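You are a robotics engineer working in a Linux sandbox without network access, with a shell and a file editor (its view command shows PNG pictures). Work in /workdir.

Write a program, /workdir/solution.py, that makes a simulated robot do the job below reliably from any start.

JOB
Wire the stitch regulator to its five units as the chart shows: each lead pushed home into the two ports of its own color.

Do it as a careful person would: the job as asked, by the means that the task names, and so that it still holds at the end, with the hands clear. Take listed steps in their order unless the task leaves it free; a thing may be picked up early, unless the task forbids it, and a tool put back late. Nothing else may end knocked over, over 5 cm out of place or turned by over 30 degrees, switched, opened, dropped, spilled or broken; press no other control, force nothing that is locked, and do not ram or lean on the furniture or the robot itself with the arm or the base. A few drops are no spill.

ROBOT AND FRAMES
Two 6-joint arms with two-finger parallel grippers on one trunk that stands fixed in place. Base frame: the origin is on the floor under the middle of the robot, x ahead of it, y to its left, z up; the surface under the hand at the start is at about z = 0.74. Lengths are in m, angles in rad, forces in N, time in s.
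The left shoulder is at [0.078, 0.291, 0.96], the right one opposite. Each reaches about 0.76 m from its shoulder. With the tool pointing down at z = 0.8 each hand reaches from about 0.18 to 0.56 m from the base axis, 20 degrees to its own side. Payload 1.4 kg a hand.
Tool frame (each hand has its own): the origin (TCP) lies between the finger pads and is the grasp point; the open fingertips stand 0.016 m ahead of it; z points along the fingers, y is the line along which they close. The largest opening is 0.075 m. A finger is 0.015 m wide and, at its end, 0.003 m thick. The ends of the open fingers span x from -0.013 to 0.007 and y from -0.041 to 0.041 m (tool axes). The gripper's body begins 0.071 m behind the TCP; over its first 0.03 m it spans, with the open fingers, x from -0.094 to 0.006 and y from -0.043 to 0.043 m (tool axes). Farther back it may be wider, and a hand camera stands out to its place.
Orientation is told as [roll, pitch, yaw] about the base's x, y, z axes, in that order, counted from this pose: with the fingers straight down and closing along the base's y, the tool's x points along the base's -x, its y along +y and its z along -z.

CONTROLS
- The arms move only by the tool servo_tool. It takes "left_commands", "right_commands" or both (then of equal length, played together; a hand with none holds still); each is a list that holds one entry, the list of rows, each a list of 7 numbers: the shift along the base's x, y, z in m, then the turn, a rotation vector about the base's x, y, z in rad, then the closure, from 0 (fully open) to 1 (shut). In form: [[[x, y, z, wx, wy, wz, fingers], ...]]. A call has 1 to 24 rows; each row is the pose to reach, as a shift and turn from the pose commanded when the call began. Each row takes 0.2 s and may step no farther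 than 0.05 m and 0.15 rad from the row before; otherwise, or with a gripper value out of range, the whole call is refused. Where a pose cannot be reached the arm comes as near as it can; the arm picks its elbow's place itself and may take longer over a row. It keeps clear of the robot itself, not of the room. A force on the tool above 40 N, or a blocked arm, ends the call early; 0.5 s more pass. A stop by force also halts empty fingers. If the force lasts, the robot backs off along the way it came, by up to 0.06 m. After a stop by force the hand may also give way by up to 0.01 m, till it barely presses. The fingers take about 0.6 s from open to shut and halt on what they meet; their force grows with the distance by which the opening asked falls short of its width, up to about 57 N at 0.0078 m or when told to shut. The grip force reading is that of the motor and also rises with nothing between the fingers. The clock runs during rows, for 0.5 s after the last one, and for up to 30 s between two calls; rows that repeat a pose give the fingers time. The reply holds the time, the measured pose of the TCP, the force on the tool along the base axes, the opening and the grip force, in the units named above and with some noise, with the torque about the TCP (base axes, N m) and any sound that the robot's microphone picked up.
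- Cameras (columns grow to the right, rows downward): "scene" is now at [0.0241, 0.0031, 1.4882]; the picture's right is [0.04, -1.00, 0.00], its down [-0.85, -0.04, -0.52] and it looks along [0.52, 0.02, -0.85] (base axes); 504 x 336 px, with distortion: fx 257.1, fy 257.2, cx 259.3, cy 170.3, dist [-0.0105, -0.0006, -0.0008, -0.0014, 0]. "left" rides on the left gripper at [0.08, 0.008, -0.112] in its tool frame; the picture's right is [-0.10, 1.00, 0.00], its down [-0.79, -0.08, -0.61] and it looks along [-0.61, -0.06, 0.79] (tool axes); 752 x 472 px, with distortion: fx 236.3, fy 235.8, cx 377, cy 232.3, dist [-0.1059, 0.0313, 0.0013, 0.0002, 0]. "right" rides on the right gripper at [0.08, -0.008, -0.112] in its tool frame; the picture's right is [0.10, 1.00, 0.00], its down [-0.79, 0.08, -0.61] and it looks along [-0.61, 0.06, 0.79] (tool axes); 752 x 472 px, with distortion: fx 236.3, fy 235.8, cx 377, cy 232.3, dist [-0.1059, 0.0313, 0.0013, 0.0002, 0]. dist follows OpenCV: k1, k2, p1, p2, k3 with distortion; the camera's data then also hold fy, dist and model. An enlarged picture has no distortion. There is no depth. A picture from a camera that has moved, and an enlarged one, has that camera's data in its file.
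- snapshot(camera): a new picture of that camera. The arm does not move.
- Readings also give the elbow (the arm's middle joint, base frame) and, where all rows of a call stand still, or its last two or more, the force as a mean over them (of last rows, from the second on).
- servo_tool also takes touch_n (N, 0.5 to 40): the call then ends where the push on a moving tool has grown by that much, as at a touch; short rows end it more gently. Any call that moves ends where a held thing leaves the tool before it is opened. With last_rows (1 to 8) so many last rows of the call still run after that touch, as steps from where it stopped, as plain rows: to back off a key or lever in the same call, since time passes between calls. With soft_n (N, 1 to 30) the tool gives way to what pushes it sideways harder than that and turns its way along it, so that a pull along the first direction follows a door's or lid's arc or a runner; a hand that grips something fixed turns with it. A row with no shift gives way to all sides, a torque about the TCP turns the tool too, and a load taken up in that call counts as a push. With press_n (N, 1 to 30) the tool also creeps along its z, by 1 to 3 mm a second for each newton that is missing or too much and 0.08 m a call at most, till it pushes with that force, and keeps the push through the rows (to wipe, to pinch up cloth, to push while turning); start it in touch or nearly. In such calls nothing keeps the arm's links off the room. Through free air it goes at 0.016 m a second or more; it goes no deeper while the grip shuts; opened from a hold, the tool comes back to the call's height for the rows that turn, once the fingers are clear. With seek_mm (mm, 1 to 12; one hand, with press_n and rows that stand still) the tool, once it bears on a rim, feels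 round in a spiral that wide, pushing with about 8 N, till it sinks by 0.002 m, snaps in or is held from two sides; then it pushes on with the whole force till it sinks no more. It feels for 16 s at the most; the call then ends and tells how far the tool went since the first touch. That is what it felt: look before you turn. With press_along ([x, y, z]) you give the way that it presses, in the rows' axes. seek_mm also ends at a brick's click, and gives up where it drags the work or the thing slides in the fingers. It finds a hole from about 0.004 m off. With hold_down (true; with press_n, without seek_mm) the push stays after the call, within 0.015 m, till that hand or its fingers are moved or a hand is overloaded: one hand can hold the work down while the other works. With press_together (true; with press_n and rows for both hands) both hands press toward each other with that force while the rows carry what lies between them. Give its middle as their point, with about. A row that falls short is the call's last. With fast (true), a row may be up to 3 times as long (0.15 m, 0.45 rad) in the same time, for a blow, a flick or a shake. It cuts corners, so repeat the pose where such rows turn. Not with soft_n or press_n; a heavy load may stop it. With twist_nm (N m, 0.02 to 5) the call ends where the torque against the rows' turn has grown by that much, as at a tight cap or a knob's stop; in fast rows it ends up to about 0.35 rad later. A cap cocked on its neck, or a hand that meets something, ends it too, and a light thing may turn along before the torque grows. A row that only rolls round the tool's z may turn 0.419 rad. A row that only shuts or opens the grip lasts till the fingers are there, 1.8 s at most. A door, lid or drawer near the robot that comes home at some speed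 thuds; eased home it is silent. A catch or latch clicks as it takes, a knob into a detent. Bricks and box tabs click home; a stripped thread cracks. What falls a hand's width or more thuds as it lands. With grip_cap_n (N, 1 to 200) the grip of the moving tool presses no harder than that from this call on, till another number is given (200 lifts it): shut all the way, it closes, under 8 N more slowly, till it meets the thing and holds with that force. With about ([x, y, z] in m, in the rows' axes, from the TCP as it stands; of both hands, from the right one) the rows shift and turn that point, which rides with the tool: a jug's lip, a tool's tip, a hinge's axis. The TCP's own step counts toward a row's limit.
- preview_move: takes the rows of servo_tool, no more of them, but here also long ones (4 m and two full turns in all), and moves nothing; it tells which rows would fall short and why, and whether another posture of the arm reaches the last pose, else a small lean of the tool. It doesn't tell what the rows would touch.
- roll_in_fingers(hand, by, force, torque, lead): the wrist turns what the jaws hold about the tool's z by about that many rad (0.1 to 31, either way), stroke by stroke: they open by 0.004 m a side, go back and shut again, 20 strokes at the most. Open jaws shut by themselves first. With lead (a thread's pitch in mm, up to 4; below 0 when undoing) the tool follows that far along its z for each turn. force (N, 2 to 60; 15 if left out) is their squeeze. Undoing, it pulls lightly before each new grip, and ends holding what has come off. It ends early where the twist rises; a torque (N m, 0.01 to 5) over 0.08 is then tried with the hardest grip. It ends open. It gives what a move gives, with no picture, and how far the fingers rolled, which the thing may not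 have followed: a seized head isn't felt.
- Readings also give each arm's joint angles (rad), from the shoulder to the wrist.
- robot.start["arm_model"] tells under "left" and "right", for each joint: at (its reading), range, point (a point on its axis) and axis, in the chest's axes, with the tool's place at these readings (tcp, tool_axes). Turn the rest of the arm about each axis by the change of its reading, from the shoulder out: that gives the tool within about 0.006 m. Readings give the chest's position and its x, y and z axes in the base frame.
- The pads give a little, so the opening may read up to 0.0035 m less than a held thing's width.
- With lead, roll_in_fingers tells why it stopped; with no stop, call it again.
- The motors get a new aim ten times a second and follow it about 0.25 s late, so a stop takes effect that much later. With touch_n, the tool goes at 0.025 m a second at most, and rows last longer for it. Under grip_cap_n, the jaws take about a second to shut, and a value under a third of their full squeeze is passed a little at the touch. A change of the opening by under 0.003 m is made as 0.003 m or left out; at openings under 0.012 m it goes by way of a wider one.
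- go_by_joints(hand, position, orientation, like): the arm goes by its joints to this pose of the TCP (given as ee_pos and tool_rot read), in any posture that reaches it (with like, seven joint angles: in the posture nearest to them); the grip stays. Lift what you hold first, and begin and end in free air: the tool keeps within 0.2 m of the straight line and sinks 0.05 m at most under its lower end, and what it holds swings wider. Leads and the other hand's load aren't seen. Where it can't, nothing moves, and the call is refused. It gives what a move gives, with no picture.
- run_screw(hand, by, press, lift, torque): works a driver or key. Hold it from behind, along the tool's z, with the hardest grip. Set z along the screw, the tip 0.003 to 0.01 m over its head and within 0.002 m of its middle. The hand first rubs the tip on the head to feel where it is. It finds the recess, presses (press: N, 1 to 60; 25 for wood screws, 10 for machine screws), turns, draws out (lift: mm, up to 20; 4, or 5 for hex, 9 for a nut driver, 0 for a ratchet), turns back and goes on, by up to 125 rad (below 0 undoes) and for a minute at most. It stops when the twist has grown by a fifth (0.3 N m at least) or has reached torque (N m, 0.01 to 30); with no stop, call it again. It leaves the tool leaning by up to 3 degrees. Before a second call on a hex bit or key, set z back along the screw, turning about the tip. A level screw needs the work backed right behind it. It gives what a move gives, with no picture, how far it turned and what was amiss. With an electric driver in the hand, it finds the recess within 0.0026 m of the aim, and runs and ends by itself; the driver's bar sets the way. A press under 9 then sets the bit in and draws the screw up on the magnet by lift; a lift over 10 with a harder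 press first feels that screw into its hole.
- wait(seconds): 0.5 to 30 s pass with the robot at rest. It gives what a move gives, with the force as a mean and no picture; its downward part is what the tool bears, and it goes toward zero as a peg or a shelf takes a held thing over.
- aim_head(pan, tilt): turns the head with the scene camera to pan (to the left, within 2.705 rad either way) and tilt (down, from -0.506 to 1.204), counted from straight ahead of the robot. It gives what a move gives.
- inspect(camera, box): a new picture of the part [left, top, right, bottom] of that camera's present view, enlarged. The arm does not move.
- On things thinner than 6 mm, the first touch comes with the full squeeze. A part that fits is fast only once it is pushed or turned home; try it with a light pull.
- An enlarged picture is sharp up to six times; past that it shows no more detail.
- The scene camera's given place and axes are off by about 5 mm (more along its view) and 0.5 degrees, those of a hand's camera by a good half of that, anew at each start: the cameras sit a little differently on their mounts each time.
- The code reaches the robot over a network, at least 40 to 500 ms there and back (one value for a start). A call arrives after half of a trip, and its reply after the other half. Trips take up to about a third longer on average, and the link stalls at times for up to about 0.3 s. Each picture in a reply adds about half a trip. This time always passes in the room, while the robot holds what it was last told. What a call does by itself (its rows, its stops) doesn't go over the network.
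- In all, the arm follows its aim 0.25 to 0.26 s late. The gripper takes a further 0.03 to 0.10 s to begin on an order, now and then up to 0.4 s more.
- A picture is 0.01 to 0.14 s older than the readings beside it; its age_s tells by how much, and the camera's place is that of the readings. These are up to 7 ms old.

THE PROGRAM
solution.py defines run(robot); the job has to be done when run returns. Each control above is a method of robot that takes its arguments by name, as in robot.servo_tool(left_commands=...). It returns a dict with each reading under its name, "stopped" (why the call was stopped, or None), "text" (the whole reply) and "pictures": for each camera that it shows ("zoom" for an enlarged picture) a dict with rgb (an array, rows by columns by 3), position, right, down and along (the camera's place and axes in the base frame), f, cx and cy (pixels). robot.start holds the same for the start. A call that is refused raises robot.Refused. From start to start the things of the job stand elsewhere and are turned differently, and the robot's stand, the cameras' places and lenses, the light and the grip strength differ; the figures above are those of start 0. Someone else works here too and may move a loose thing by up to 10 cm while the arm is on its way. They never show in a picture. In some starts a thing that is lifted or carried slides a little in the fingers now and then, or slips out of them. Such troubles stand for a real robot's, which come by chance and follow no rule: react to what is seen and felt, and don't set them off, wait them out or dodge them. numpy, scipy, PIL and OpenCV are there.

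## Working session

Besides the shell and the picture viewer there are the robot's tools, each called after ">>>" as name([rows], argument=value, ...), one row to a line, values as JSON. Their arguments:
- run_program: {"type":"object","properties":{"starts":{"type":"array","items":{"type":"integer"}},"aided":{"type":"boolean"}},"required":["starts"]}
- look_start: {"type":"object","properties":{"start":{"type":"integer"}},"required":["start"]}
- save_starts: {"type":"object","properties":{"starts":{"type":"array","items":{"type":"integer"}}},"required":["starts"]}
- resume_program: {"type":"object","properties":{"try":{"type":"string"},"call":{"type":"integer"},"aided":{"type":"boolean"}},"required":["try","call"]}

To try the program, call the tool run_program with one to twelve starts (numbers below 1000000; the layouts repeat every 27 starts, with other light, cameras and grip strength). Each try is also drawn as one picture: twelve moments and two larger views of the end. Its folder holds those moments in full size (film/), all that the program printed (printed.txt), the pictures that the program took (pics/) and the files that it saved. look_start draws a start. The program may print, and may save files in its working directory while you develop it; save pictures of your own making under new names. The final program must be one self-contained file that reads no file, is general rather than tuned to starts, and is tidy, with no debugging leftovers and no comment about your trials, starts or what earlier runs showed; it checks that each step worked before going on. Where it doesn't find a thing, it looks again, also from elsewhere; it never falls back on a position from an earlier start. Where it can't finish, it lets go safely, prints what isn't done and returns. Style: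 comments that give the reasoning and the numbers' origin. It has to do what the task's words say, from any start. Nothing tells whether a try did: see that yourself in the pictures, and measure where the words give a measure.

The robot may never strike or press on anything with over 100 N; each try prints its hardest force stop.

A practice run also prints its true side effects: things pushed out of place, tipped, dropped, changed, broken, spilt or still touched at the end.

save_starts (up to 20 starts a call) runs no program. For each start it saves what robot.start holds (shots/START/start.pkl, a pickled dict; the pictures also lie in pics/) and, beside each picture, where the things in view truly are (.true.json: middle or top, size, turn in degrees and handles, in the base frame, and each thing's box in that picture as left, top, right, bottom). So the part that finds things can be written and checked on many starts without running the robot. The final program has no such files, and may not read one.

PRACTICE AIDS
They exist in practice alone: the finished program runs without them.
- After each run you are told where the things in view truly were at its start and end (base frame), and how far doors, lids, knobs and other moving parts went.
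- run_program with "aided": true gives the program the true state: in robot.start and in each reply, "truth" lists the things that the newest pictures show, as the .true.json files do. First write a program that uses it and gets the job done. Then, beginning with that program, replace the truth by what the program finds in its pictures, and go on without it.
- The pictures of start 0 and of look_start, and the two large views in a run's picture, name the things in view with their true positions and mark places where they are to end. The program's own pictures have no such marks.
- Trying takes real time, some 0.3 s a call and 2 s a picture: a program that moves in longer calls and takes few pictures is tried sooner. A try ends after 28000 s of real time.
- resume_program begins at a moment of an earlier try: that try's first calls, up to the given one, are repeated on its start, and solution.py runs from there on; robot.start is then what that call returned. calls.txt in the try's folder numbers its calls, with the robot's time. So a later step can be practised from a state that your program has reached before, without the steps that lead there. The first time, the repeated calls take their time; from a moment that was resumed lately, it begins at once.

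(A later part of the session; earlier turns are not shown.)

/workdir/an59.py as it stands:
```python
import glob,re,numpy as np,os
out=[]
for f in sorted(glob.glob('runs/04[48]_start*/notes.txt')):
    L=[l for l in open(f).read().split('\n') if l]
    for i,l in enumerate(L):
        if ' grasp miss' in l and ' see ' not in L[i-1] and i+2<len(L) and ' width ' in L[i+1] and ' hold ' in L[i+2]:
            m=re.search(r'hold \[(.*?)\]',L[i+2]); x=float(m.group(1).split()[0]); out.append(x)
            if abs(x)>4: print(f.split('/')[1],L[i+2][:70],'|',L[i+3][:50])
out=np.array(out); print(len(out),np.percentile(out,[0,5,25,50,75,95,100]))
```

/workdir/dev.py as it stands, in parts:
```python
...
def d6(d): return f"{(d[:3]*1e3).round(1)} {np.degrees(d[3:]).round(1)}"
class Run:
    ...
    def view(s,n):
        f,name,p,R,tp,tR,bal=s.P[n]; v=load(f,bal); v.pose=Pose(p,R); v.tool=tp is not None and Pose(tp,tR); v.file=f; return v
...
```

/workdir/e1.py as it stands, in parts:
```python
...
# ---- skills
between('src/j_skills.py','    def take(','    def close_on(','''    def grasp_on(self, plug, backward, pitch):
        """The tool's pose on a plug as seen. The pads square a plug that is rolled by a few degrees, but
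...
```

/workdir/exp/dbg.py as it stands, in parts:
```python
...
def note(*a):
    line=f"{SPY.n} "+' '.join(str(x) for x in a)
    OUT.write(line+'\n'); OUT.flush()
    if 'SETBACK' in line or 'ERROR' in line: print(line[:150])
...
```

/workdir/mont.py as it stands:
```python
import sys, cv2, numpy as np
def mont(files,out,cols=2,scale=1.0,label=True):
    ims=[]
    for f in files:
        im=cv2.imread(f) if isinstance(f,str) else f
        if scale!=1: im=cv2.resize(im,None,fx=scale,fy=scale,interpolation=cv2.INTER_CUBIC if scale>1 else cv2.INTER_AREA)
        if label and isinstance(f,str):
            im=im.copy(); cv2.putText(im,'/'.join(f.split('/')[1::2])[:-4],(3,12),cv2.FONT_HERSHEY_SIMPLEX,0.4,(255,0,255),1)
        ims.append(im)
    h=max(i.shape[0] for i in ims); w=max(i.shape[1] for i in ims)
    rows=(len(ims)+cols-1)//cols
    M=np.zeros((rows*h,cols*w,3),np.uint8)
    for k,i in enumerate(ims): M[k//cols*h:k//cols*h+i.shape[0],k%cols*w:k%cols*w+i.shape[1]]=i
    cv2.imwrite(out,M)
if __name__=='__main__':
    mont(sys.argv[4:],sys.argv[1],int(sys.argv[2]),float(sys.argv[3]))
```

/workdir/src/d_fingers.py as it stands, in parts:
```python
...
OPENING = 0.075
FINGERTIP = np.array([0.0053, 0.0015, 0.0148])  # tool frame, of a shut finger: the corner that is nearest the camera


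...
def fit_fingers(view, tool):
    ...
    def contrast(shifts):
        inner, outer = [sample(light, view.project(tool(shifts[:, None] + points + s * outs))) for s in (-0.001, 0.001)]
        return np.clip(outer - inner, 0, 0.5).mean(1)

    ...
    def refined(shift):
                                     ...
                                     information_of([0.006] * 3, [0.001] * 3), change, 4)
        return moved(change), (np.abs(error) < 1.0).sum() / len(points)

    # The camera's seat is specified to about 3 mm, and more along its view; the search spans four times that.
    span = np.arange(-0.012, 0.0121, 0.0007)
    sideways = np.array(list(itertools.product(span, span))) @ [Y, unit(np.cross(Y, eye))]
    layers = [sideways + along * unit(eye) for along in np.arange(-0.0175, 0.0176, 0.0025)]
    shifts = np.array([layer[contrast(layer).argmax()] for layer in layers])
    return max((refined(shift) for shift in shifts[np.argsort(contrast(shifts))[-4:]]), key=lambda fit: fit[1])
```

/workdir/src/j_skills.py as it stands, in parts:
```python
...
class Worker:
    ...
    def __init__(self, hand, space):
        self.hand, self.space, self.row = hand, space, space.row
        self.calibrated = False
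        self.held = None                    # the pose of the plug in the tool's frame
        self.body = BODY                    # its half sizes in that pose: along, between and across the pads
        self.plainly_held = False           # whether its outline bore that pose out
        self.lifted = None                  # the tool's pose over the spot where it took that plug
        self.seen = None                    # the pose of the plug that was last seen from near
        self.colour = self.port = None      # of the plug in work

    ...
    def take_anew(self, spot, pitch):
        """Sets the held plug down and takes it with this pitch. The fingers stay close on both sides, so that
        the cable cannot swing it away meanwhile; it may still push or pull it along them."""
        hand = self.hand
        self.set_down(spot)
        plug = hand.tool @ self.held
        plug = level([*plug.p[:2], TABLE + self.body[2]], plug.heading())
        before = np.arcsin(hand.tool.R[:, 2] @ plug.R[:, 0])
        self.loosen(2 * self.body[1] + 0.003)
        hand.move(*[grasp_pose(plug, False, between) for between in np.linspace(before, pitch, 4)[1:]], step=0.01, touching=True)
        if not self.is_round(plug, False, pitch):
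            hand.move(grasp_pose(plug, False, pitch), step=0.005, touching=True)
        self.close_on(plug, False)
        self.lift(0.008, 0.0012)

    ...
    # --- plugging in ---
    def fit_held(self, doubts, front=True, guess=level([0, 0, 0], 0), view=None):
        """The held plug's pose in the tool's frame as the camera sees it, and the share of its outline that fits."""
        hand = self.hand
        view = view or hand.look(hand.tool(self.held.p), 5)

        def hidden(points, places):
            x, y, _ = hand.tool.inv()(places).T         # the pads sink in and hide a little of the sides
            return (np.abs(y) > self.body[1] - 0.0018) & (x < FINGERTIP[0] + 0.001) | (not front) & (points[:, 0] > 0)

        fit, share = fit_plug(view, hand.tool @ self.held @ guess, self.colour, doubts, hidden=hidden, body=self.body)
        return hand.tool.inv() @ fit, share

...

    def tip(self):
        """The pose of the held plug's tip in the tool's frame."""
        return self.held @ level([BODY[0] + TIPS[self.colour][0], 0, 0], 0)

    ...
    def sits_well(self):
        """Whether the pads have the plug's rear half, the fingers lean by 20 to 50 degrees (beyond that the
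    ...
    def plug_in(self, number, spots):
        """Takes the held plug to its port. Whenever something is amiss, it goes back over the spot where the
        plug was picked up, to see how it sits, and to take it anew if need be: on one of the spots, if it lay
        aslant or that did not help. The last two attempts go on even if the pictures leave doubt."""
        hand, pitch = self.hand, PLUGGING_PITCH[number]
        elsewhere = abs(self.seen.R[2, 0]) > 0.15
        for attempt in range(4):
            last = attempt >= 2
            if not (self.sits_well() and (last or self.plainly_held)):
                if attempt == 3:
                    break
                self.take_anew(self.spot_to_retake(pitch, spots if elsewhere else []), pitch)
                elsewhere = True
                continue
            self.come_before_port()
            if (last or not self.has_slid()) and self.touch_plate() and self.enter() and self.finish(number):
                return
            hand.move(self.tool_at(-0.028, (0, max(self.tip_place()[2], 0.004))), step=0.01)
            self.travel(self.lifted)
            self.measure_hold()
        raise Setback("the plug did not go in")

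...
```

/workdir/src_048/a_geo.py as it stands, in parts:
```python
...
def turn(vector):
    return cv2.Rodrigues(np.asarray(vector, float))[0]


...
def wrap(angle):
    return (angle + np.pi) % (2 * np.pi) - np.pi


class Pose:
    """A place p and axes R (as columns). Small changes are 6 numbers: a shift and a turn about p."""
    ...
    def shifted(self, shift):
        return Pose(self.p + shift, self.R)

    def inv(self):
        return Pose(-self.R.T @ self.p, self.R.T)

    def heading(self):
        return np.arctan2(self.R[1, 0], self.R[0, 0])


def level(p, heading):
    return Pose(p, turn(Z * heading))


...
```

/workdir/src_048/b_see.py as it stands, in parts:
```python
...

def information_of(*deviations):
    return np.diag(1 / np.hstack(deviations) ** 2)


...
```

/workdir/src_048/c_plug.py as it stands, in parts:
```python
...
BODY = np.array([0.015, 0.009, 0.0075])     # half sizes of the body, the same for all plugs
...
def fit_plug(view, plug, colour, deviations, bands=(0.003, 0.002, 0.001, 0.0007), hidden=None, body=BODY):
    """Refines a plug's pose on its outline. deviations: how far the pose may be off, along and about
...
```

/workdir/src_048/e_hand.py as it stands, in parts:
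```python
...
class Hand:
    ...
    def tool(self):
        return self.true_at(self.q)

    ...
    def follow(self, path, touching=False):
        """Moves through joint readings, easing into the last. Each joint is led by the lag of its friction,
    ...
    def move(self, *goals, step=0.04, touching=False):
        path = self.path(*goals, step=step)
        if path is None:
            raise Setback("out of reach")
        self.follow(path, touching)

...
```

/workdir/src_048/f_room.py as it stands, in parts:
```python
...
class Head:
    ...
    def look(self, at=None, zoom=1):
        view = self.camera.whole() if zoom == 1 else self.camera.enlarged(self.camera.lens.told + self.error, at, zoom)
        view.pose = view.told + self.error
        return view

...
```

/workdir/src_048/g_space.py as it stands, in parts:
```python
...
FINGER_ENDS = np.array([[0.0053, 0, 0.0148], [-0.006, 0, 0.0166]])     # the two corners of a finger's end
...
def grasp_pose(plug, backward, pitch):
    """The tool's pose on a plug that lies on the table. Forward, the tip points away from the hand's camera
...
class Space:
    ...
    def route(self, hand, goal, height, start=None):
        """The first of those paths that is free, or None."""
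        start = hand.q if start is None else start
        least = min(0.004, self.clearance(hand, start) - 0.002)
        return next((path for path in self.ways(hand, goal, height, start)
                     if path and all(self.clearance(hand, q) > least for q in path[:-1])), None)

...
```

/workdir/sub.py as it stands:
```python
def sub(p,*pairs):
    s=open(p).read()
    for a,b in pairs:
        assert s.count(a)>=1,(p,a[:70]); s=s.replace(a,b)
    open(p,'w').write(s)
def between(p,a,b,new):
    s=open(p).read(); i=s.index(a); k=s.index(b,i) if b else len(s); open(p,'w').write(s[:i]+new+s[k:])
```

```bash
cd /workdir && sed -i "s/and ' hold ' in L\[i+2\]/and ' hold [' in L[i+2]/" an59.py && python3 an59.py | cut -c1-110; awk '$1>=195 && $1<=236' runs/048_start116/notes.txt | grep -v "LAYOUT" | cut -c1-170;  awk '$1>=277 && $1<=296' runs/048_start116/notes.txt | cut -c1-170; cat an46.py
```

```text
044_start81 66   hold [4.2 0.5 1. ] [ 0.5 -0.9  0. ] 1.0 0.0173 | 70   slid? [-0.  -0.3  0. ] [ 0.  0. -0.] 1.
044_start81 246   hold [-10.4   0.3   0.9] [-0.1 -0.2 -0.1] 1.0 0.0171 | 250   grasp miss [-0.4  0.3 -0.8] [ 1
044_start81 253   hold [-9.2  0.   1.7] [-1.1  1.4 -0. ] 1.0 0.0173 | 257   grasp miss [ 2.4  2.8 -1.6] [-0.3 
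044_start81 432   hold [-9.2  0.1  1.4] [ 0.5 -0.7 -0.2] 1.0 0.0171 | 436   grasp miss [ 0.6 -2.5 -1.4] [-0.2 
044_start81 439   hold [-9.9 -0.3  2.3] [-1.1 -0.5  0.3] 1.0 0.0173 | 443   grasp miss [ 0.7 -0.1  1. ] [-2.6 
044_start81 446   hold [-8.6  0.1  1.1] [ 0.5 -1.2 -0.1] 1.0 0.0169 | 450   grasp miss [ 0.3 -1.5 -1.2] [-1.  
044_start81 453   hold [-6.4  0.   1.3] [ 0.3 -0.2  0. ] 1.0 0.0169 | 459   plate [0.2 6.9 0.4] [-0.1 -0.2  0.
044_start82 238   hold [-7.3  0.2  0.8] [-1.  -1.1 -0.1] 1.0 0.0172 | 242   slid? [-0.2  0.2  0.1] [-0. -0. -0
044_start82 450   hold [-12.   -0.8  -0.4] [-1.  -1.1  0.1] 0.95 0.017 | 454   grasp miss [-0.2 -0.8  1.4] [-1
044_start82 457   hold [-14.7  -0.4   0.3] [-0.4 -0.6  0.1] 0.95 0.0168 | 461   grasp miss [0.4 0.2 1. ] [-2.4
044_start82 499   hold [-11.1  -0.3   2.2] [ 0.  -4.5  0. ] 0.99 0.0172 | 503   grasp miss [ 0.3 -1.3 -0.2] [-
044_start82 506   hold [-14.   -0.1   5.1] [-0.8 24.4  0. ] 0.36 0.0173 | 508   hold [ 1.4  0.1 -1.7] [-0.7 17
044_start82 550   hold [-5.7 -0.2  1.9] [ 0.6 -1.6 -0. ] 1.0 0.0172 | 554   slid? [-0.1  0.1 -0.3] [ 0.  0. -0
044_start83 355   hold [-6.3 -0.5  1.8] [-1.  -4.2  0.2] 1.0 0.0169 | 359   grasp miss [ 0.2  0.8 -0.1] [-2.3 
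044_start83 362   hold [-4.7 -0.2  2.1] [ 0.  -2.2 -0. ] 1.0 0.0169 | 366   slid? [-0.1  0.1  0.2] [ 0. -0. -0
044_start84 50   hold [-8.9 -0.2  2.5] [-1.  -0.4  0.3] 1.0 0.0173 | 54   grasp miss [ 0.7  0.  -0.7] [ 1.  -0
044_start84 547   hold [-7.6 -0.2  1.3] [-0.4 -0.8  0.1] 0.99 0.017 | 551   slid? [-0.   0.  -0.2] [ 0. -0.  0
044_start85 339   hold [-7.9 -0.   0. ] [-0.8 -1.6  0.2] 0.94 0.017 | 343   slid? [-0.2  0.1  0.2] [-0.  0.  0
044_start86 587   hold [ 7.1 -0.1  0.4] [-0.1  1.   0. ] 1.0 0.0171 | 591   grasp miss [-0.5  2.8 -1.2] [ 0.1 
044_start86 594   hold [ 4.7 -0.4  1. ] [ 0.4 -1.8 -0.1] 0.9 0.0171 | 598   grasp miss [-1.   0.9 -0.2] [-1.  
044_start86 601   hold [ 7.  -0.2  1.1] [-0.4 -1.8  0. ] 0.95 0.0167 | 605   grasp miss [-0.6  0.4 -0.7] [-1.6
044_start87 85   hold [-4.2 -0.3  0.7] [ 0.1 -0.1  0.1] 1.0 0.0169 | 89   slid? [-0.2  0.1 -0.2] [-0.  0. -0.]
044_start87 184   hold [ 5.8 -0.2  1. ] [-0.4 -1.6  0.1] 1.0 0.0169 | 188   grasp miss [-1.4  0.5 -0.2] [-1.3 
044_start87 191   hold [ 4.4 -0.3  1. ] [-0.1 -1.2 -0. ] 1.0 0.0169 | 195   grasp miss [-1.   0.9 -0.6] [-1.  
044_start87 268   hold [-7.8  0.4  1.5] [ 0.8 -1.4 -0.1] 1.0 0.0171 | 272   slid? [-0.2 -0.1 -0.1] [-0.  0. -0
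044_start87 415   hold [4.6 1.1 0.8] [ 0.  -0.2 -0.1] 0.84 0.0169 | 419   grasp miss [-2.2 -0.8 -0.3] [0.  1.4
044_start87 504   hold [-6.6  0.2  3.1] [-0.9 -3.4  0. ] 0.78 0.0171 | 506   hold [-6.8  0.1  3.1] [-0.8 -3.5 
044_start87 591   hold [-5.2 -0.3  0.6] [-1.9 -3.3  0.2] 1.0 0.0169 | 595   slid? [-0.3  0.1  0. ] [ 0. -0. -0
044_start88 315   hold [7.3 0.1 0.4] [-0.6  1.6 -0. ] 1.0 0.0169 | 319   grasp miss [ 1.3 -1.  -0.5] [0.6 2.  
044_start88 322   hold [ 4.2 -0.2  3.3] [-1.4  5.8  0.1] 1.0 0.0172 | 326   slid? [ 0.  -0.1 -0.1] [-0. -0.  0
044_start89 246   hold [12.8  1.3  5.2] [ 0.5  0.5 -0. ] 0.49 0.0172 | 248   hold [4.8 0.  3.6] [  0.1 -15.5  
044_start90 222   hold [8.2 0.3 5.6] [ 0.2 -5.   0.1] 1.0 0.017 | 226   grasp miss [-0.4 -0.4  0.8] [-1.9  1.3
044_start90 229   hold [19.9  0.4 -0.2] [-0.4 -1.4  0. ] 0.8 0.0173 | 233   grasp miss [-1.3  3.  -1.1] [-0.9 
044_start90 492   hold [ 4.6 -0.3  1.5] [ 0.1 -2.1 -0.1] 1.0 0.017 | 496   slid? [-0.   0.1  0.2] [ 0.  0. -0.
044_start91 96   hold [-4.6 -0.2  7. ] [  0.5 -15.6   0.1] 1.0 0.0172 | 98   hold [-4.5 -0.1  7. ] [  0.4 -16.
044_start91 178   hold [ 4.1 -0.1  2.8] [-0.6 -7.1  0.1] 1.0 0.0172 | 182   slid? [-0.   0.  -0.2] [ 0.  0. -0
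044_start91 296   hold [6.1 0.4 5.5] [-0.8  3.4  0.1] 0.88 0.0172 | 300   slid? [-0.   0.  -0.1] [-0.  0.  0.]
044_start91 415   hold [-4.7  0.2  1.9] [0.  0.9 0. ] 1.0 0.0172 | 419   slid? [-0.3 -0.   0.1] [ 0.  0. -0.] 
044_start91 564   hold [-7.9  0.1  0.7] [ 1.  -2.9 -0.3] 0.99 0.0172 | 568   grasp miss [ 0.1 -1.8  1.6] [-2.5
044_start91 571   hold [-5.3  0.4  0.1] [ 1.   0.9 -0.2] 0.95 0.0169 | 575   slid? [-0.4 -0.1  0.1] [-0.  0. -
044_start91 661   hold [4.6 0.4 2.3] [-0.7 -7.7  0.1] 1.0 0.0172 | 665   slid? [-0.   0.1 -0.3] [-0.  0.  0.] 
044_start92 93   hold [11.9  0.   0.8] [ 0.1 -8.9  0.1] 0.98 0.0172 | 95   hold [11.  -0.   1.1] [-0.1 -8.   0
044_start92 204   hold [ 4.9 -0.6 -0.4] [ 0.3  2.5 -0.1] 0.88 0.0172 | 208   grasp miss [-0.3  0.9  0.8] [-0.6
044_start92 211   hold [ 5.1 -0.4  0.7] [-0.1  6.   0. ] 0.84 0.0172 | 215   grasp miss [ 0.6  0.6 -0.6] [ 0.1
048_start108 250   hold [-8.6 -0.   1.2] [-0.7  1.8  0. ] 1.0 0.0171 | 254   grasp miss [ 1.6  0.9 -1.5] [ 1.3
048_start108 300   hold [ 4.6 -0.4  1.4] [-0.3 -2.2 -0.1] 0.9 0.0171 | 304   slid? [-0.   0.1 -0.2] [ 0.  0. -
048_start108 390   hold [-11.1  -0.4   1.3] [-0.1  0.1  0.3] 1.0 0.0171 | 394   grasp miss [ 0.4 -0.6 -0.4] [ 
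048_start108 397   hold [-12.5  -0.1   1.7] [-1.6 -1.2  0.3] 0.99 0.0171 | 401   grasp miss [ 1.   1.7 -1.7] [
048_start109 232   hold [-5.7  0.2  3.1] [ 0.  -3.7 -0. ] 1.0 0.017 | 236   slid? [-0.2  0.1  0.1] [ 0. -0. -0
048_start109 313   hold [ 4.1 -0.2  1.2] [ 0.5 -1.1 -0.1] 1.0 0.0172 | 317   slid? [-0.   0.2 -0.2] [ 0.  0. -
048_start109 352   hold [-8.8  0.5  1.5] [ 0.3 -0.4 -0. ] 1.0 0.017 | 356   grasp miss [ 1.4 -0.  -0.5] [ 1.2 
048_start109 359   hold [-6.5  0.3  0.8] [ 0.8  3.  -0.1] 1.0 0.017 | 363   slid? [-0.4  0.   0. ] [ 0.1  0.  
048_start109 401   hold [-10.8   0.4   1. ] [-0.8  0.6 -0. ] 0.94 0.0172 | 405   grasp miss [ 0.  -0.2 -2.2] [
048_start109 408   hold [-8.4  0.4  0.6] [ 0.3 -0.8 -0.2] 1.0 0.0172 | 412   grasp miss [-1.3  1.  -2.5] [ 1.6
048_start109 415   hold [-6.7  0.4  0.8] [-0.   4.3 -0.1] 0.79 0.0172 | 417   hold [-10.9   0.3   1.3] [ 0.2 -
048_start109 424   hold [-10.1   0.3   1.2] [-0.   1.3 -0.2] 0.99 0.0172 | 430   plate [-0.2  6.5  0.1] [ 0.1 
048_start109 479   hold [-4.5  0.3  2.1] [ 0.6  1.9 -0.1] 0.99 0.0172 | 483   slid? [-0.1  0.2  0.2] [ 0.  0. 
048_start110 280   hold [-7.3 -0.3  1. ] [-0.6 -1.7  0.1] 0.93 0.0171 | 284   slid? [-0.4  0.2  0.4] [0. 0. 0.
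048_start111 63   hold [-9.   0.3  2.9] [ 1.5 -0.2 -0.1] 1.0 0.0172 | 67   grasp miss [ 1.2 -1.4 -0.8] [ 2.1 -
048_start113 200   hold [-4.4 -0.1  0.2] [-0.3  0.2  0.1] 1.0 0.0169 | 204   slid? [-0.5  0.2  0.2] [-0.  0. -
048_start113 302   hold [-5.9 -0.2  2.2] [-0.6  0.4  0.1] 1.0 0.0171 | 306   slid? [-0.4  0.2  0.2] [ 0.  0. -
048_start113 418   hold [-4.1  0.1  2.5] [ 1.3 -1.5 -0.1] 1.0 0.0173 | 422   slid? [-0.2  0.1  0.3] [ 0.  0. -
048_start113 460   hold [-6.3 -0.2  1.9] [ 0.7 -0.7  0.3] 1.0 0.0171 | 464   slid? [-0.1  0.2 -0.3] [-0.  0.  
048_start114 260   hold [-9.5  0.4  1.8] [-0.1 -2.6 -0.4] 0.84 0.0171 | 264   grasp miss [ 1.4  1.1 -1.3] [1.4
048_start114 267   hold [-7.3  0.2  1.2] [-1.  -1.7 -0.2] 0.79 0.0171 | 269   hold [-8.4  0.   1.6] [-0.2 -0.7
048_start114 276   hold [-9.4  0.4  3. ] [ 0.3 -2.1 -0.2] 1.0 0.0171 | 280   grasp miss [ 2.6 -0.2 -0.2] [ 2.1
048_start114 283   hold [-11.1   0.2   2.4] [-1.3  0.7  0. ] 0.97 0.0171 | 283 SETBACK the plug did not go in
048_start114 427   hold [-6.3  0.5  2.8] [ 1.6 -4.3 -0.3] 1.0 0.0171 | 431   slid? [-0.6 -0.1  0.2] [-0.1  0. 
048_start114 470   hold [4.4 0.4 1.7] [ 0.5 -2.6  0. ] 1.0 0.0171 | 474   slid? [-0.  -0.2 -0. ] [-0.  0.  0.]
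048_start114 517   hold [-6.3 -0.1  0.6] [ 1.3 -1.4 -0.1] 1.0 0.0171 | 521   slid? [-0.2 -0.2 -0.2] [ 0. -0.  
048_start115 485   hold [5.6 0.1 1.5] [ 1.5 -1.2 -0.1] 1.0 0.0171 | 489   grasp miss [-2.3  0.8 -2. ] [ 2.  -1
048_start116 469   hold [5.7 0.1 0.9] [-0.  -1.9  0.1] 1.0 0.0172 | 473   grasp miss [-1.1  1.8 -0.9] [ 2.   1
048_start116 483   hold [ 4.5 -0.1  5.5] [-0.2  1.  -0. ] 0.65 0.0172 | 485   hold [ 4.4 -0.1  5.5] [-0.3  1.1
048_start116 663   hold [ 4.2 -0.2  1.4] [-0.6 -1.8  0.1] 1.0 0.017 | 667   slid? [-0.  -0.1 -0.3] [-0. -0.  0
048_start117 232   hold [-4.4 -0.7 -0.9] [ 0.4 14.6 -0.1] 0.11 0.017 | 234   hold [-0.  0. -0.] [ 0. -0. -0.] 
048_start117 518   hold [-5.7  0.4  2.1] [ 0.9 -1.7 -0.1] 1.0 0.017 | 522   grasp miss [ 0.6 -2.  -0.7] [ 0.7 
048_start93 182   hold [-4.2 -0.2  1. ] [-0.1 -1.  -0.1] 1.0 0.0172 | 186   slid? [-0.2  0.  -0.2] [0. 0. 0.] 
048_start94 96   hold [-14.9  -0.8   0.9] [-0.8  0.5  0. ] 0.99 0.0172 | 100   grasp miss [ 0.6  1.7 -0.7] [ 1
048_start94 103   hold [-9.5 -0.2  1.2] [ 0.7  1.6 -0. ] 0.99 0.0172 | 107   grasp miss [ 0.9  2.9 -1. ] [ 0.2
048_start94 110   hold [-16.8  -1.1   1.3] [-0.8  1.5 -0. ] 1.0 0.0172 | 114   grasp miss [ 1.7  3.5 -0.8] [ 1
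048_start94 270   hold [-4.8 -0.3  2.6] [-0.6 -0.3  0.2] 1.0 0.0172 | 274   slid? [-0.2 -0.1 -0.2] [-0.  0.  0
177 [-16.8  -10.86  -5.2   -0.7    2.1    5.72  19.9 ]
195   released true [15. -0.  0.] -90.0 90
199 SEATED 2:-0.2/1.0 7:0.1/0.9 9:0.6/0.9
199 STEP 2.8 left green (-123,91 215) A 3 -> (-112,76 287) 5
203   see green [-126.3   87.7  -33.2] [   0.7    0.9 -144.7] 0.97 err [-2. -2.  1.] 179
205   see green [-126.6   86.8  -33.6] [   0.9    1.1 -144.7] 0.98 err [-3. -3.  0.] 179
207   see green [-126.3   87.1  -32.8] [   0.9    1.8 -144.2] 0.92 err [-2. -3.  1.] 180
207   grasp miss [-0.  -0.1 -0.4] [-0.3  0.3  0.7]
208   width 0.0168 held [-4.8  0.  12.7] [180.   -4.6 180. ] seen [-4.8  0.1 12.7] [-178.9   -4.6  179.7]
212   grasp miss [-0.7 -2.1 -1.4] [ 3.3 -1.3 -0.3]
213   width 0.0172 held [-6.3  0.  16.9] [180. -35. 180.] seen [-6.3  2.3 16.9] [-179.3  -35.   179.9]
215   hold [0. 0. 0.] [ 0. -0. -0.] 0.1 0.0172
217   hold [0. 0. 0.] [ 0. -0.  0.] 0.1 0.0172
221   grasp miss [-0.6  0.4 -0.9] [ 2.2 -1.2 -0.9]
222   width 0.0172 held [-6.  -0.  17.3] [180.  -34.9 180. ] seen [-6.  -0.4 17.3] [-179.8  -34.9 -179.7]
224   hold [ 3.8 -0.4  6.1] [ 0.5 -4.8 -0. ] 0.69 0.0172
226   hold [ 2.8 -0.3  6.2] [ 0.2 -5.4 -0. ] 0.72 0.0172
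230   grasp miss [-1.2  2.1 -0.8] [ 2.4 -1.4  1.1]
231   width 0.0172 held [-6.5 -0.  17.7] [180.  -34.3 180. ] seen [-6.5 -2.2 17.7] [ 179.7  -34.3 -179.7]
233   hold [0. 0. 0.] [ 0. -0. -0.] 0.1 0.0172
235   hold [-0.  0. -0.] [-0.  0. -0.] 0.1 0.0172
277   hold [-0.  0. -0.] [-0.  0.  0.] 0.1 0.0168
277 SETBACK the plug did not go in
285 LAYOUT t=531 bla:(-234,279 181)1.6(-234,363 181)1.6 yel:(-192,141 183)1.9(-196,225 183)1.9 gre:(-111,0 249)1.4 blu:(-167,-206 211)1.9(-212,-134 212)1.9 gre>yel gre>ye
285 SEATED 2:-0.2/1.0 7:-0.0/0.9 9:0.6/0.9
285 STEP 2.0 left green (-111,0 249) A 35 ->  5
288   see green [-117.5   -8.5  -34.6] [  20.6   -4.8 -113.8] 0.84 err [-5. -7. -3.] 0
290   see green [-116.6   -7.9  -31.6] [  21.1   -3.2 -114.9] 0.94 err [-4. -7.  0.] -1
292   see green [-117.    -8.   -31.7] [  21.3   -3.  -114.3] 0.83 err [-5. -7.  0.] -0
292   grasp miss [-1.7  4.   1.7] [ 1.4  1.7 -0.2]
293   width 0.0168 held [-5.9 -0.  19.1] [180.  -33.6 180. ] seen [-5.9 -4.4 19.1] [-173.8  -33.6  178.9]
295   hold [-2.8 -0.5 -0.6] [-0.7  2.2  0.2] 1.0 0.0168
import sys
from dev import *
ims=[]
for a in sys.argv[1:]:
    name,n=a.split(':'); R=Run(name); n=int(n)
    if n in R.layouts(): im=R.top(n,0.001); im=cv2.resize(im,(752,275)); im=np.vstack([im,np.zeros((472-275,752,3),'u1')])
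    else: im=cv2.resize(bgr(R.view(n)),(752,472))
    ims.append(cv2.resize(im,None,fx=0.8,fy=0.8))
while len(ims)%3: ims.append(ims[0]*0)
cv2.imwrite('o.png',np.vstack([np.hstack(ims[i:i+3]) for i in range(0,len(ims),3)]))
```

```bash
cd /workdir && python3 an46.py 048_start116:199 048_start116:207 048_start116:215 048_start116:224 048_start116:233 048_start116:275
```

```text
(no output)
```

View /workdir/o.png

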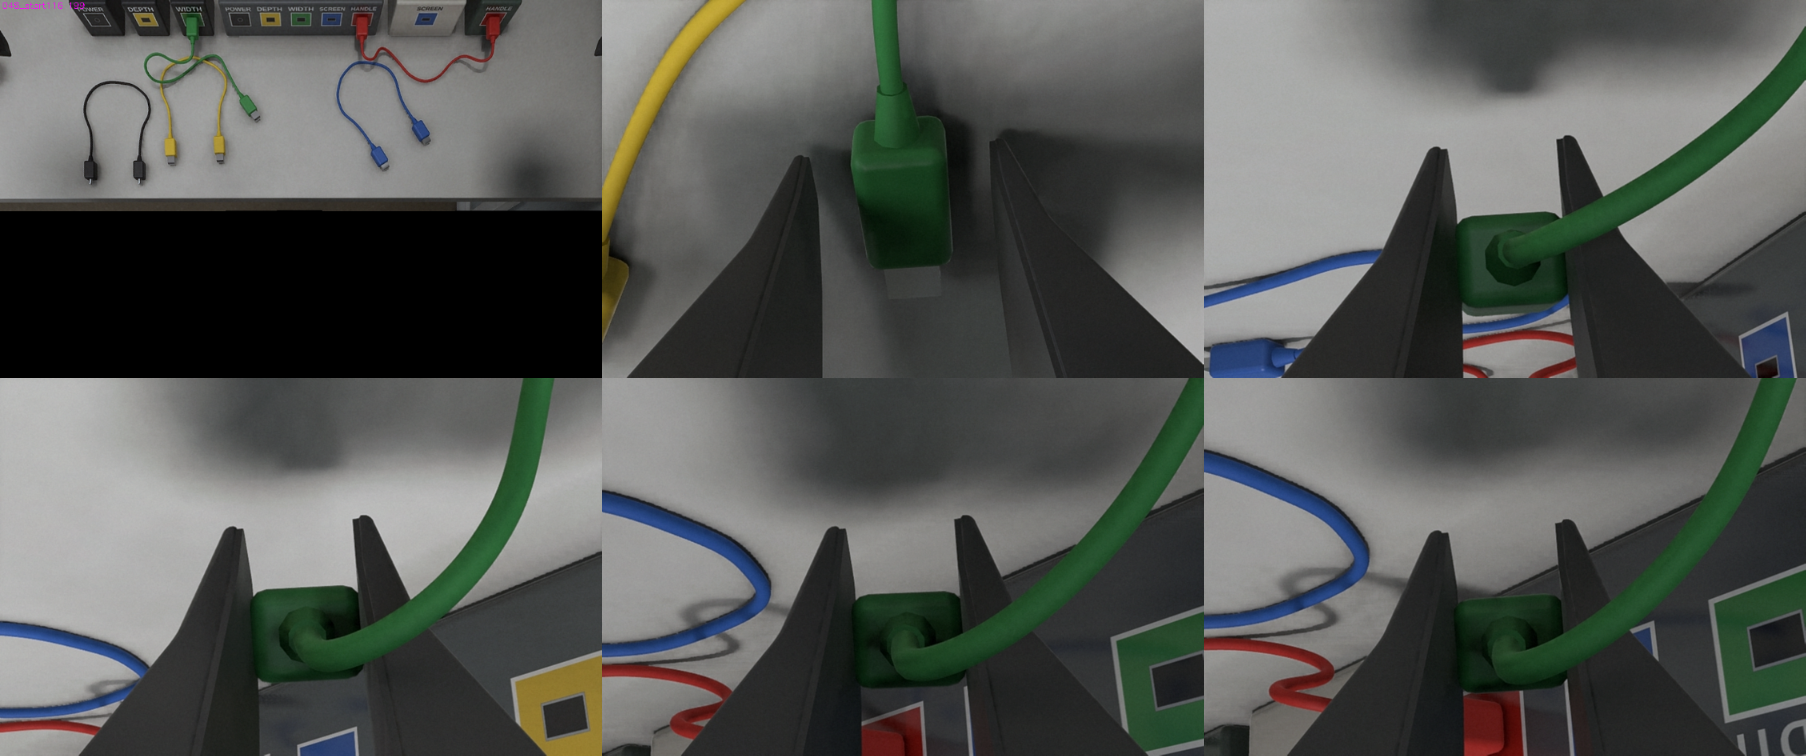

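```bash
cd /workdir && cat > an60.py <<'EOF'
import glob,re,numpy as np,os
for f in sorted(glob.glob('runs/0[34][3548]_start*/notes.txt')):
    L=[l for l in open(f).read().split('\n') if l]
    for i,l in enumerate(L):
        if l.split()[0].isdigit() and ' hold [' in l and i+1<len(L) and (' plate ' in L[i+1] or ' slid' in L[i+1]):
            sh=max(float(k.split()[-2]) for k in L[i-1:i+1] if ' hold [' in k)
            if sh<0.8:
                st=[k for k in L[:i] if ' STEP' in k][-1].split()[4]
                nxt=next((k for k in L[i+1:] if re.search('released|SETBACK| hold ',k)),'')
                print(f.split('/')[1],l.split()[0],st,sh,'->',nxt[:50])
EOF
python3 an60.py
```

```text
033_start30 448 red 0.57 -> 471   released true [44.  7.  0.] -90.0 90
033_start35 206 green 0.73 -> 212   hold [-0.2 -0.1 -0. ] [ 0.1 -0.  -0. ] 0.69 
033_start35 212 green 0.69 -> 251   hold [ 1.7 -0.2 -0.1] [-0.2  3.8  0. ] 0.78 
033_start35 251 green 0.78 -> 290   hold [2.2 0.1 0.1] [-0.3  5.4  0. ] 0.76 0.0
035_start56 385 black 0.73 -> 425   hold [11.6  0.8 -0.4] [-0.1 12.9 -0. ] 0.81 
035_start58 465 green 0.32 -> 475   hold [0. 0. 0.] [-0.  0.  0.] 0.1 0.0171
035_start58 477 green 0.27 -> 487   hold [0. 0. 0.] [-0.  0.  0.] 0.1 0.0169
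048_start116 235 green 0.1 -> 275   hold [-0.  0.  0.] [ 0. -0. -0.] 0.1 0.0168
```

```bash
cd /workdir && cat > an61.py <<'EOF'
from dev import *
import re,sys
for name,n in (('048_start116',215),('048_start116',224),('048_start116',233),('048_start117',232),('044_start82',506),('044_start89',246),('035_start58',465)):
    R=Run(name); v=R.view(n)
    l=[l for l in R.notes if ' width ' in l and int(l.split()[0])<n][-1]
    m=re.search(r'held \[(.*?)\] \[(.*?)\]',l); held=Pose(np.array(m.group(1).split(),float)/1e3,Rotation.from_euler('xyz',np.array(m.group(2).split(),float),degrees=True).as_matrix())
    colour=[k for k in R.notes if ' STEP' in k and int(k.split()[0])<n][-1].split()[4]
    def hidden(points,places):
        x,y,_=v.tool.inv()(places).T; return (np.abs(y)>BODY[1]-0.0018)&(x<0.0063)
    res=[]
    for x,z,p in itertools.product((-0.012,0,0.012),(-0.005,0,0.005,0.01,0.015),(-0.25,0,0.25,0.5)):
        fit,sh=fit_plug(v,v.tool@held@Pose([x,0,z],turn(Y*p)),colour,[0.012,0.001,0.0024,0.01,0.2,0.005],hidden=hidden)
        res.append((sh,(x,z,p),d6(held.inv()@v.tool.inv()@fit-level([0,0,0],0))))
    res.sort(key=lambda r:-r[0]); print(name,n,colour)
    for r in res[:5]: print('   ',round(r[0],2),r[1],r[2])
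EOF
python3 an61.py
```

```text
048_start116 215 green
    1.0 (0, 0.01, 0.25) [11.8 -0.4  8.4] [ 0.5 14.3 -0.1]
    1.0 (0, 0.01, 0.5) [11.5 -0.3  7.3] [ 0.7 20.  -0.2]
    1.0 (0, 0.015, 0.25) [11.8 -0.4  8.4] [ 0.5 14.3 -0.1]
    1.0 (0.012, 0.01, 0.25) [11.9 -0.4  8.4] [ 0.5 14.3 -0.1]
    0.89 (0.012, 0.01, 0) [10.  -0.3  9.7] [ 0.3 11.4 -0. ]
048_start116 224 green
    1.0 (0, 0.01, 0.25) [10.3 -0.4  8.3] [ 0.9 14.6 -0.1]
    1.0 (0, 0.01, 0.5) [ 9.8 -0.3  7.2] [ 1.1 20.4 -0.3]
    1.0 (0.012, 0.005, 0.25) [10.5 -0.4  8.2] [ 1.  14.6 -0.1]
    1.0 (0.012, 0.005, 0.5) [ 9.9 -0.3  7.2] [ 1.2 20.5 -0.3]
    1.0 (0.012, 0.01, 0.25) [10.5 -0.4  8.2] [ 0.9 14.6 -0.1]
048_start116 233 green
    1.0 (-0.012, 0.015, 0.5) [ 8.7 -0.5  9.6] [ 1.7 14.9 -0.4]
    1.0 (0, 0.01, 0.25) [ 3.3 -0.3 11.4] [ 1.5 16.3 -0.2]
    1.0 (0, 0.01, 0.5) [ 8.4 -0.2  8.5] [ 1.8 20.7 -0.4]
    1.0 (0, 0.015, 0.25) [ 3.6 -0.3 11.3] [ 1.5 16.2 -0.2]
    1.0 (0.012, 0.01, 0.25) [ 6.8 -0.4 10.3] [ 1.6 15.4 -0.2]
048_start117 232 yellow
    1.0 (0, 0.01, -0.25) [ 0.9  1.6 10.7] [-0.2 -3.5  0.3]
    1.0 (0, 0.01, 0) [-1.7  2.  11.6] [-0.3 -2.3  0.3]
    1.0 (0.012, 0.005, -0.25) [14.4  0.5  5.7] [ -0.2 -11.1   0.1]
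    1.0 (0.012, 0.005, 0) [13.7  0.5  5.9] [ -0.3 -10.7   0.1]
    0.83 (-0.012, 0.015, 0.25) [-2.2  0.5 11.8] [-0.5 -2.   0.1]
044_start82 506 black
    0.9 (0, -0.005, 0.5) [-4.4 -1.2 -3.5] [-2.4 23.1  0.6]
    0.68 (0, 0.015, 0.5) [-4.3  0.6 17.1] [-1.4 42.9  0.3]
    0.66 (0, 0.01, 0.25) [-6.5 -0.1 13.7] [-2.9 22.2  0.4]
    0.61 (0, -0.005, 0.25) [-14.7  -0.6   0.9] [-1.8 22.3  0.4]
    0.58 (0, 0.01, 0.5) [-3.2  0.6 14.3] [-1.4 31.5  0.3]
044_start89 246 green
    0.82 (-0.012, 0.01, 0) [ 1.9 -0.  10.7] [ 0.9 13.2 -0. ]
    0.82 (0.012, 0.01, 0.25) [ 3.9 -0.1 10.1] [ 1.3 12.8 -0.1]
    0.81 (0.012, 0.005, 0.25) [11.2 -0.3  7.6] [ 1.3 10.5 -0.1]
    0.8 (-0.012, 0.015, 0.5) [-4.6  1.2 11.5] [ 1.8 21.8 -0.4]
    0.8 (0, 0.01, 0.25) [ 3.9 -0.4 10.1] [ 1.1 12.8 -0.1]
035_start58 465 green
    0.98 (-0.012, 0.01, 0) [-2.6 -0.3 10.3] [-0.7  2.4 -0. ]
    0.98 (0, 0.01, -0.25) [ 0.7 -0.2  9.1] [-0.7  0.9 -0.1]
    0.98 (0.012, 0.005, -0.25) [11.5 -0.6  5. ] [-0.7 -4.4 -0.1]
    0.98 (0.012, 0.005, 0) [ 9.1 -0.5  5.9] [-0.6 -3.3 -0. ]
    0.95 (0, 0.01, 0) [-0.1 -0.3  9.4] [-0.7  1.2 -0. ]
```

```bash
cd /workdir && cat > ed.py <<'EOF'
from sub import *
J='src/j_skills.py'
sub(J,("        self.plainly_held = False           # whether its outline bore that pose out\n","        self.held_share = 0.0               # the share of its outline that bore that pose out\n"),
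('''        hand.move(*[grasp_pose(plug, False, between) for between in np.linspace(before, pitch, 4)[1:]], step=0.01, touching=True)
        if not self.is_round''','''        hand.move(*[grasp_pose(plug, False, between) for between in np.linspace(before, pitch, 4)[1:]], step=0.01, touching=True)
        seen, share = self.see_between(hand.tool.inv() @ plug, 0.008, 0.0012, play=0.0015)
        if share > 0.6:
            plug = plug @ level(X * plug.inv()(hand.tool(seen.p)), 0)
        if not self.is_round'''),
("the cable cannot swing it away meanwhile; it may still push or pull it along them.","the cable cannot swing it away meanwhile; where it pushes or pulls it along them, they follow."),
("if not (self.sits_well() and (last or self.plainly_held)):","if not self.sits_well() or self.held_share < (0.55 if last else 0.8):"),
("The last two attempts go on even if the pictures leave doubt.","The last two attempts go on even if the pictures leave some doubt."),
)
between(J,'    def fit_held(','    def tip(self)','''    def fit_between(self, view, guess, doubts, front=True):
        """The pose in the tool's frame of a plug between the fingers, and the share of its outline that fits."""
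        tool = self.hand.tool

        def hidden(points, places):
            x, y, _ = tool.inv()(places).T              # the pads sink in and hide a little of the sides
            return (np.abs(y) > self.body[1] - 0.0018) & (x < FINGER_ENDS[0, 0] + 0.001) | (not front) & (points[:, 0] > 0)

        fit, share = fit_plug(view, tool @ guess, self.colour, doubts, hidden=hidden, body=self.body)
        return tool.inv() @ fit, share

    def see_between(self, thought, along, across, play=0.0):
        """A new look at the plug between the fingers, which may have slid or tipped from where it is thought:
        by so much along and across its length, and sideways by the play that they leave it."""
        view = self.hand.look(self.hand.tool(thought.p), 5)
        sideways, turned = 0.001 + play, 0.005 + play / (2 * BODY[0])
        seen, share = self.fit_between(view, thought, [along, sideways, across, 0.01, 0.035, turned])
        if share < 0.75:
            guesses = [thought @ Pose([x, 0, z], turn(Y * pitch)) for x, z, pitch in
                       ((0, 0, 0), (0, -0.005, 0), (0, 0.005, 0), (0.012, 0, 0), (-0.012, 0, 0),
                        (0, -0.002, 0.25), (0, 0.002, -0.25), (0, 0.010, 0.2))]
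            fits = [self.fit_between(view, guess, [0.004 + along, sideways, 2 * across, 0.01, 0.2, turned]) for guess in guesses]
            seen, share = best([(seen, share + 0.1)] + fits)
        note("  loose" if play else "  hold", d6(thought.inv() @ seen - level([0, 0, 0], 0)), round(share, 2), self.hand.width)  #DBG
        return seen, share

    def lift(self, along=0.002, across=0.002):
        self.lifted = self.hand.tool.shifted(Z * 0.035)
        self.hand.move(self.lifted, step=0.015)
        self.measure_hold(along, across)

    def measure_hold(self, along=0.002, across=0.002):
        """Done over the table, where the outline is plain. Glare on the plug's top spoils the outline or feigns
        a tilt; a second look with the hand turned by 25 degrees is free of it."""
        hand = self.hand
        held, self.held_share = self.see_between(self.held, along, across)
        if self.held_share < 0.8 or abs((self.held.inv() @ held).R[2, 0]) > 0.15:
            yaw = np.copysign(np.radians(25), wrap(self.row.heading() - (hand.tool @ self.held).heading()))
            path = self.space.route(hand, hand.tool + np.r_[0, 0, 0, Z * yaw], 0)
            if path:
                hand.follow(path)
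                held, self.held_share = best([(held, self.held_share), self.see_between(self.held, along, across)])
        if self.held_share > 0.4:
            self.held = held

    def has_slid(self):
        """Before the port, whose plate has the plug's own colour, only the plug's rear can be told."""
        view = self.hand.look(self.hand.tool(self.held.p), 5)
        held, share = self.fit_between(view, self.held, [0.0002, 0.001, 0.003, 0.002, 0.002, 0.002], front=False)
        note("  slid?", d6(self.held.inv() @ held - level([0, 0, 0], 0)), round(share, 2), self.hand.width)  #DBG
        return np.linalg.norm(held.p - self.held.p) > 0.001 if share > 0.5 else self.colour != "black"

''')
sub('src/b_see.py',('def information_of(','''def best(fits):
    """Of pairs (pose, share of an outline that fits), the one with the largest share."""
    return max(fits, key=lambda fit: fit[1])


def information_of('''))
sub('src/d_fingers.py',("FINGERTIP = np.array([0.0053, 0.0015, 0.0148])  # tool frame, of a shut finger: the corner that is nearest the camera\n",""),
("return max((refined(shift) for shift in shifts[np.argsort(contrast(shifts))[-4:]]), key=lambda fit: fit[1])","return best(refined(shift) for shift in shifts[np.argsort(contrast(shifts))[-4:]])"))
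EOF
python3 ed.py; grep -n "best\b" src/*.py | grep -v "^src/b_see\|^src/d_" | cut -c1-150; grep -n "FINGERTIP" src/*
```

```text
src/c_plug.py:132:    """Plugs of a colour that lie on the table between the corners low and high, as (score, pose), best first."""
src/c_plug.py:153:        best = (0, None)
src/c_plug.py:165:            if score > best[0]:
src/c_plug.py:166:                best = (score, plug.shifted(np.r_[np.array(spot) - play, 0] * step))
src/c_plug.py:167:        if best[0] > 0.3:
src/c_plug.py:168:            found.append(best)
src/e_hand.py:116:        """A new picture, whole or enlarged round a point; its pose is the best guess of the true one."""
src/f_room.py:17:    best = np.unravel_index(score.argmax(), score.shape)
src/f_room.py:18:    return level([xs[best], ys[best], PORT_Z], headings[best]) if score[best] > 2.0 else None
src/h_layout.py:4:    """What the head sees: the loose plugs, best first, where each lead covers the table and where it lies
src/i_plan.py:26:        # What it costs each hand to serve each port: an arm pushes best straight ahead.
src/i_plan.py:126:        best = None
src/i_plan.py:128:            if best and cost >= best.cost:
src/i_plan.py:138:                if best and cost + extra >= best.cost:
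src/i_plan.py:145:                    best = Step(cost + extra, hand, colour, plug, backward, pitch, None, spot)
src/i_plan.py:146:        return best and best._replace(cost=best.cost + 1.5)
src/j_skills.py:227:            seen, share = best([(seen, share + 0.1)] + fits)
src/j_skills.py:246:                held, self.held_share = best([(held, self.held_share), self.see_between(self.held, along, across)])
```

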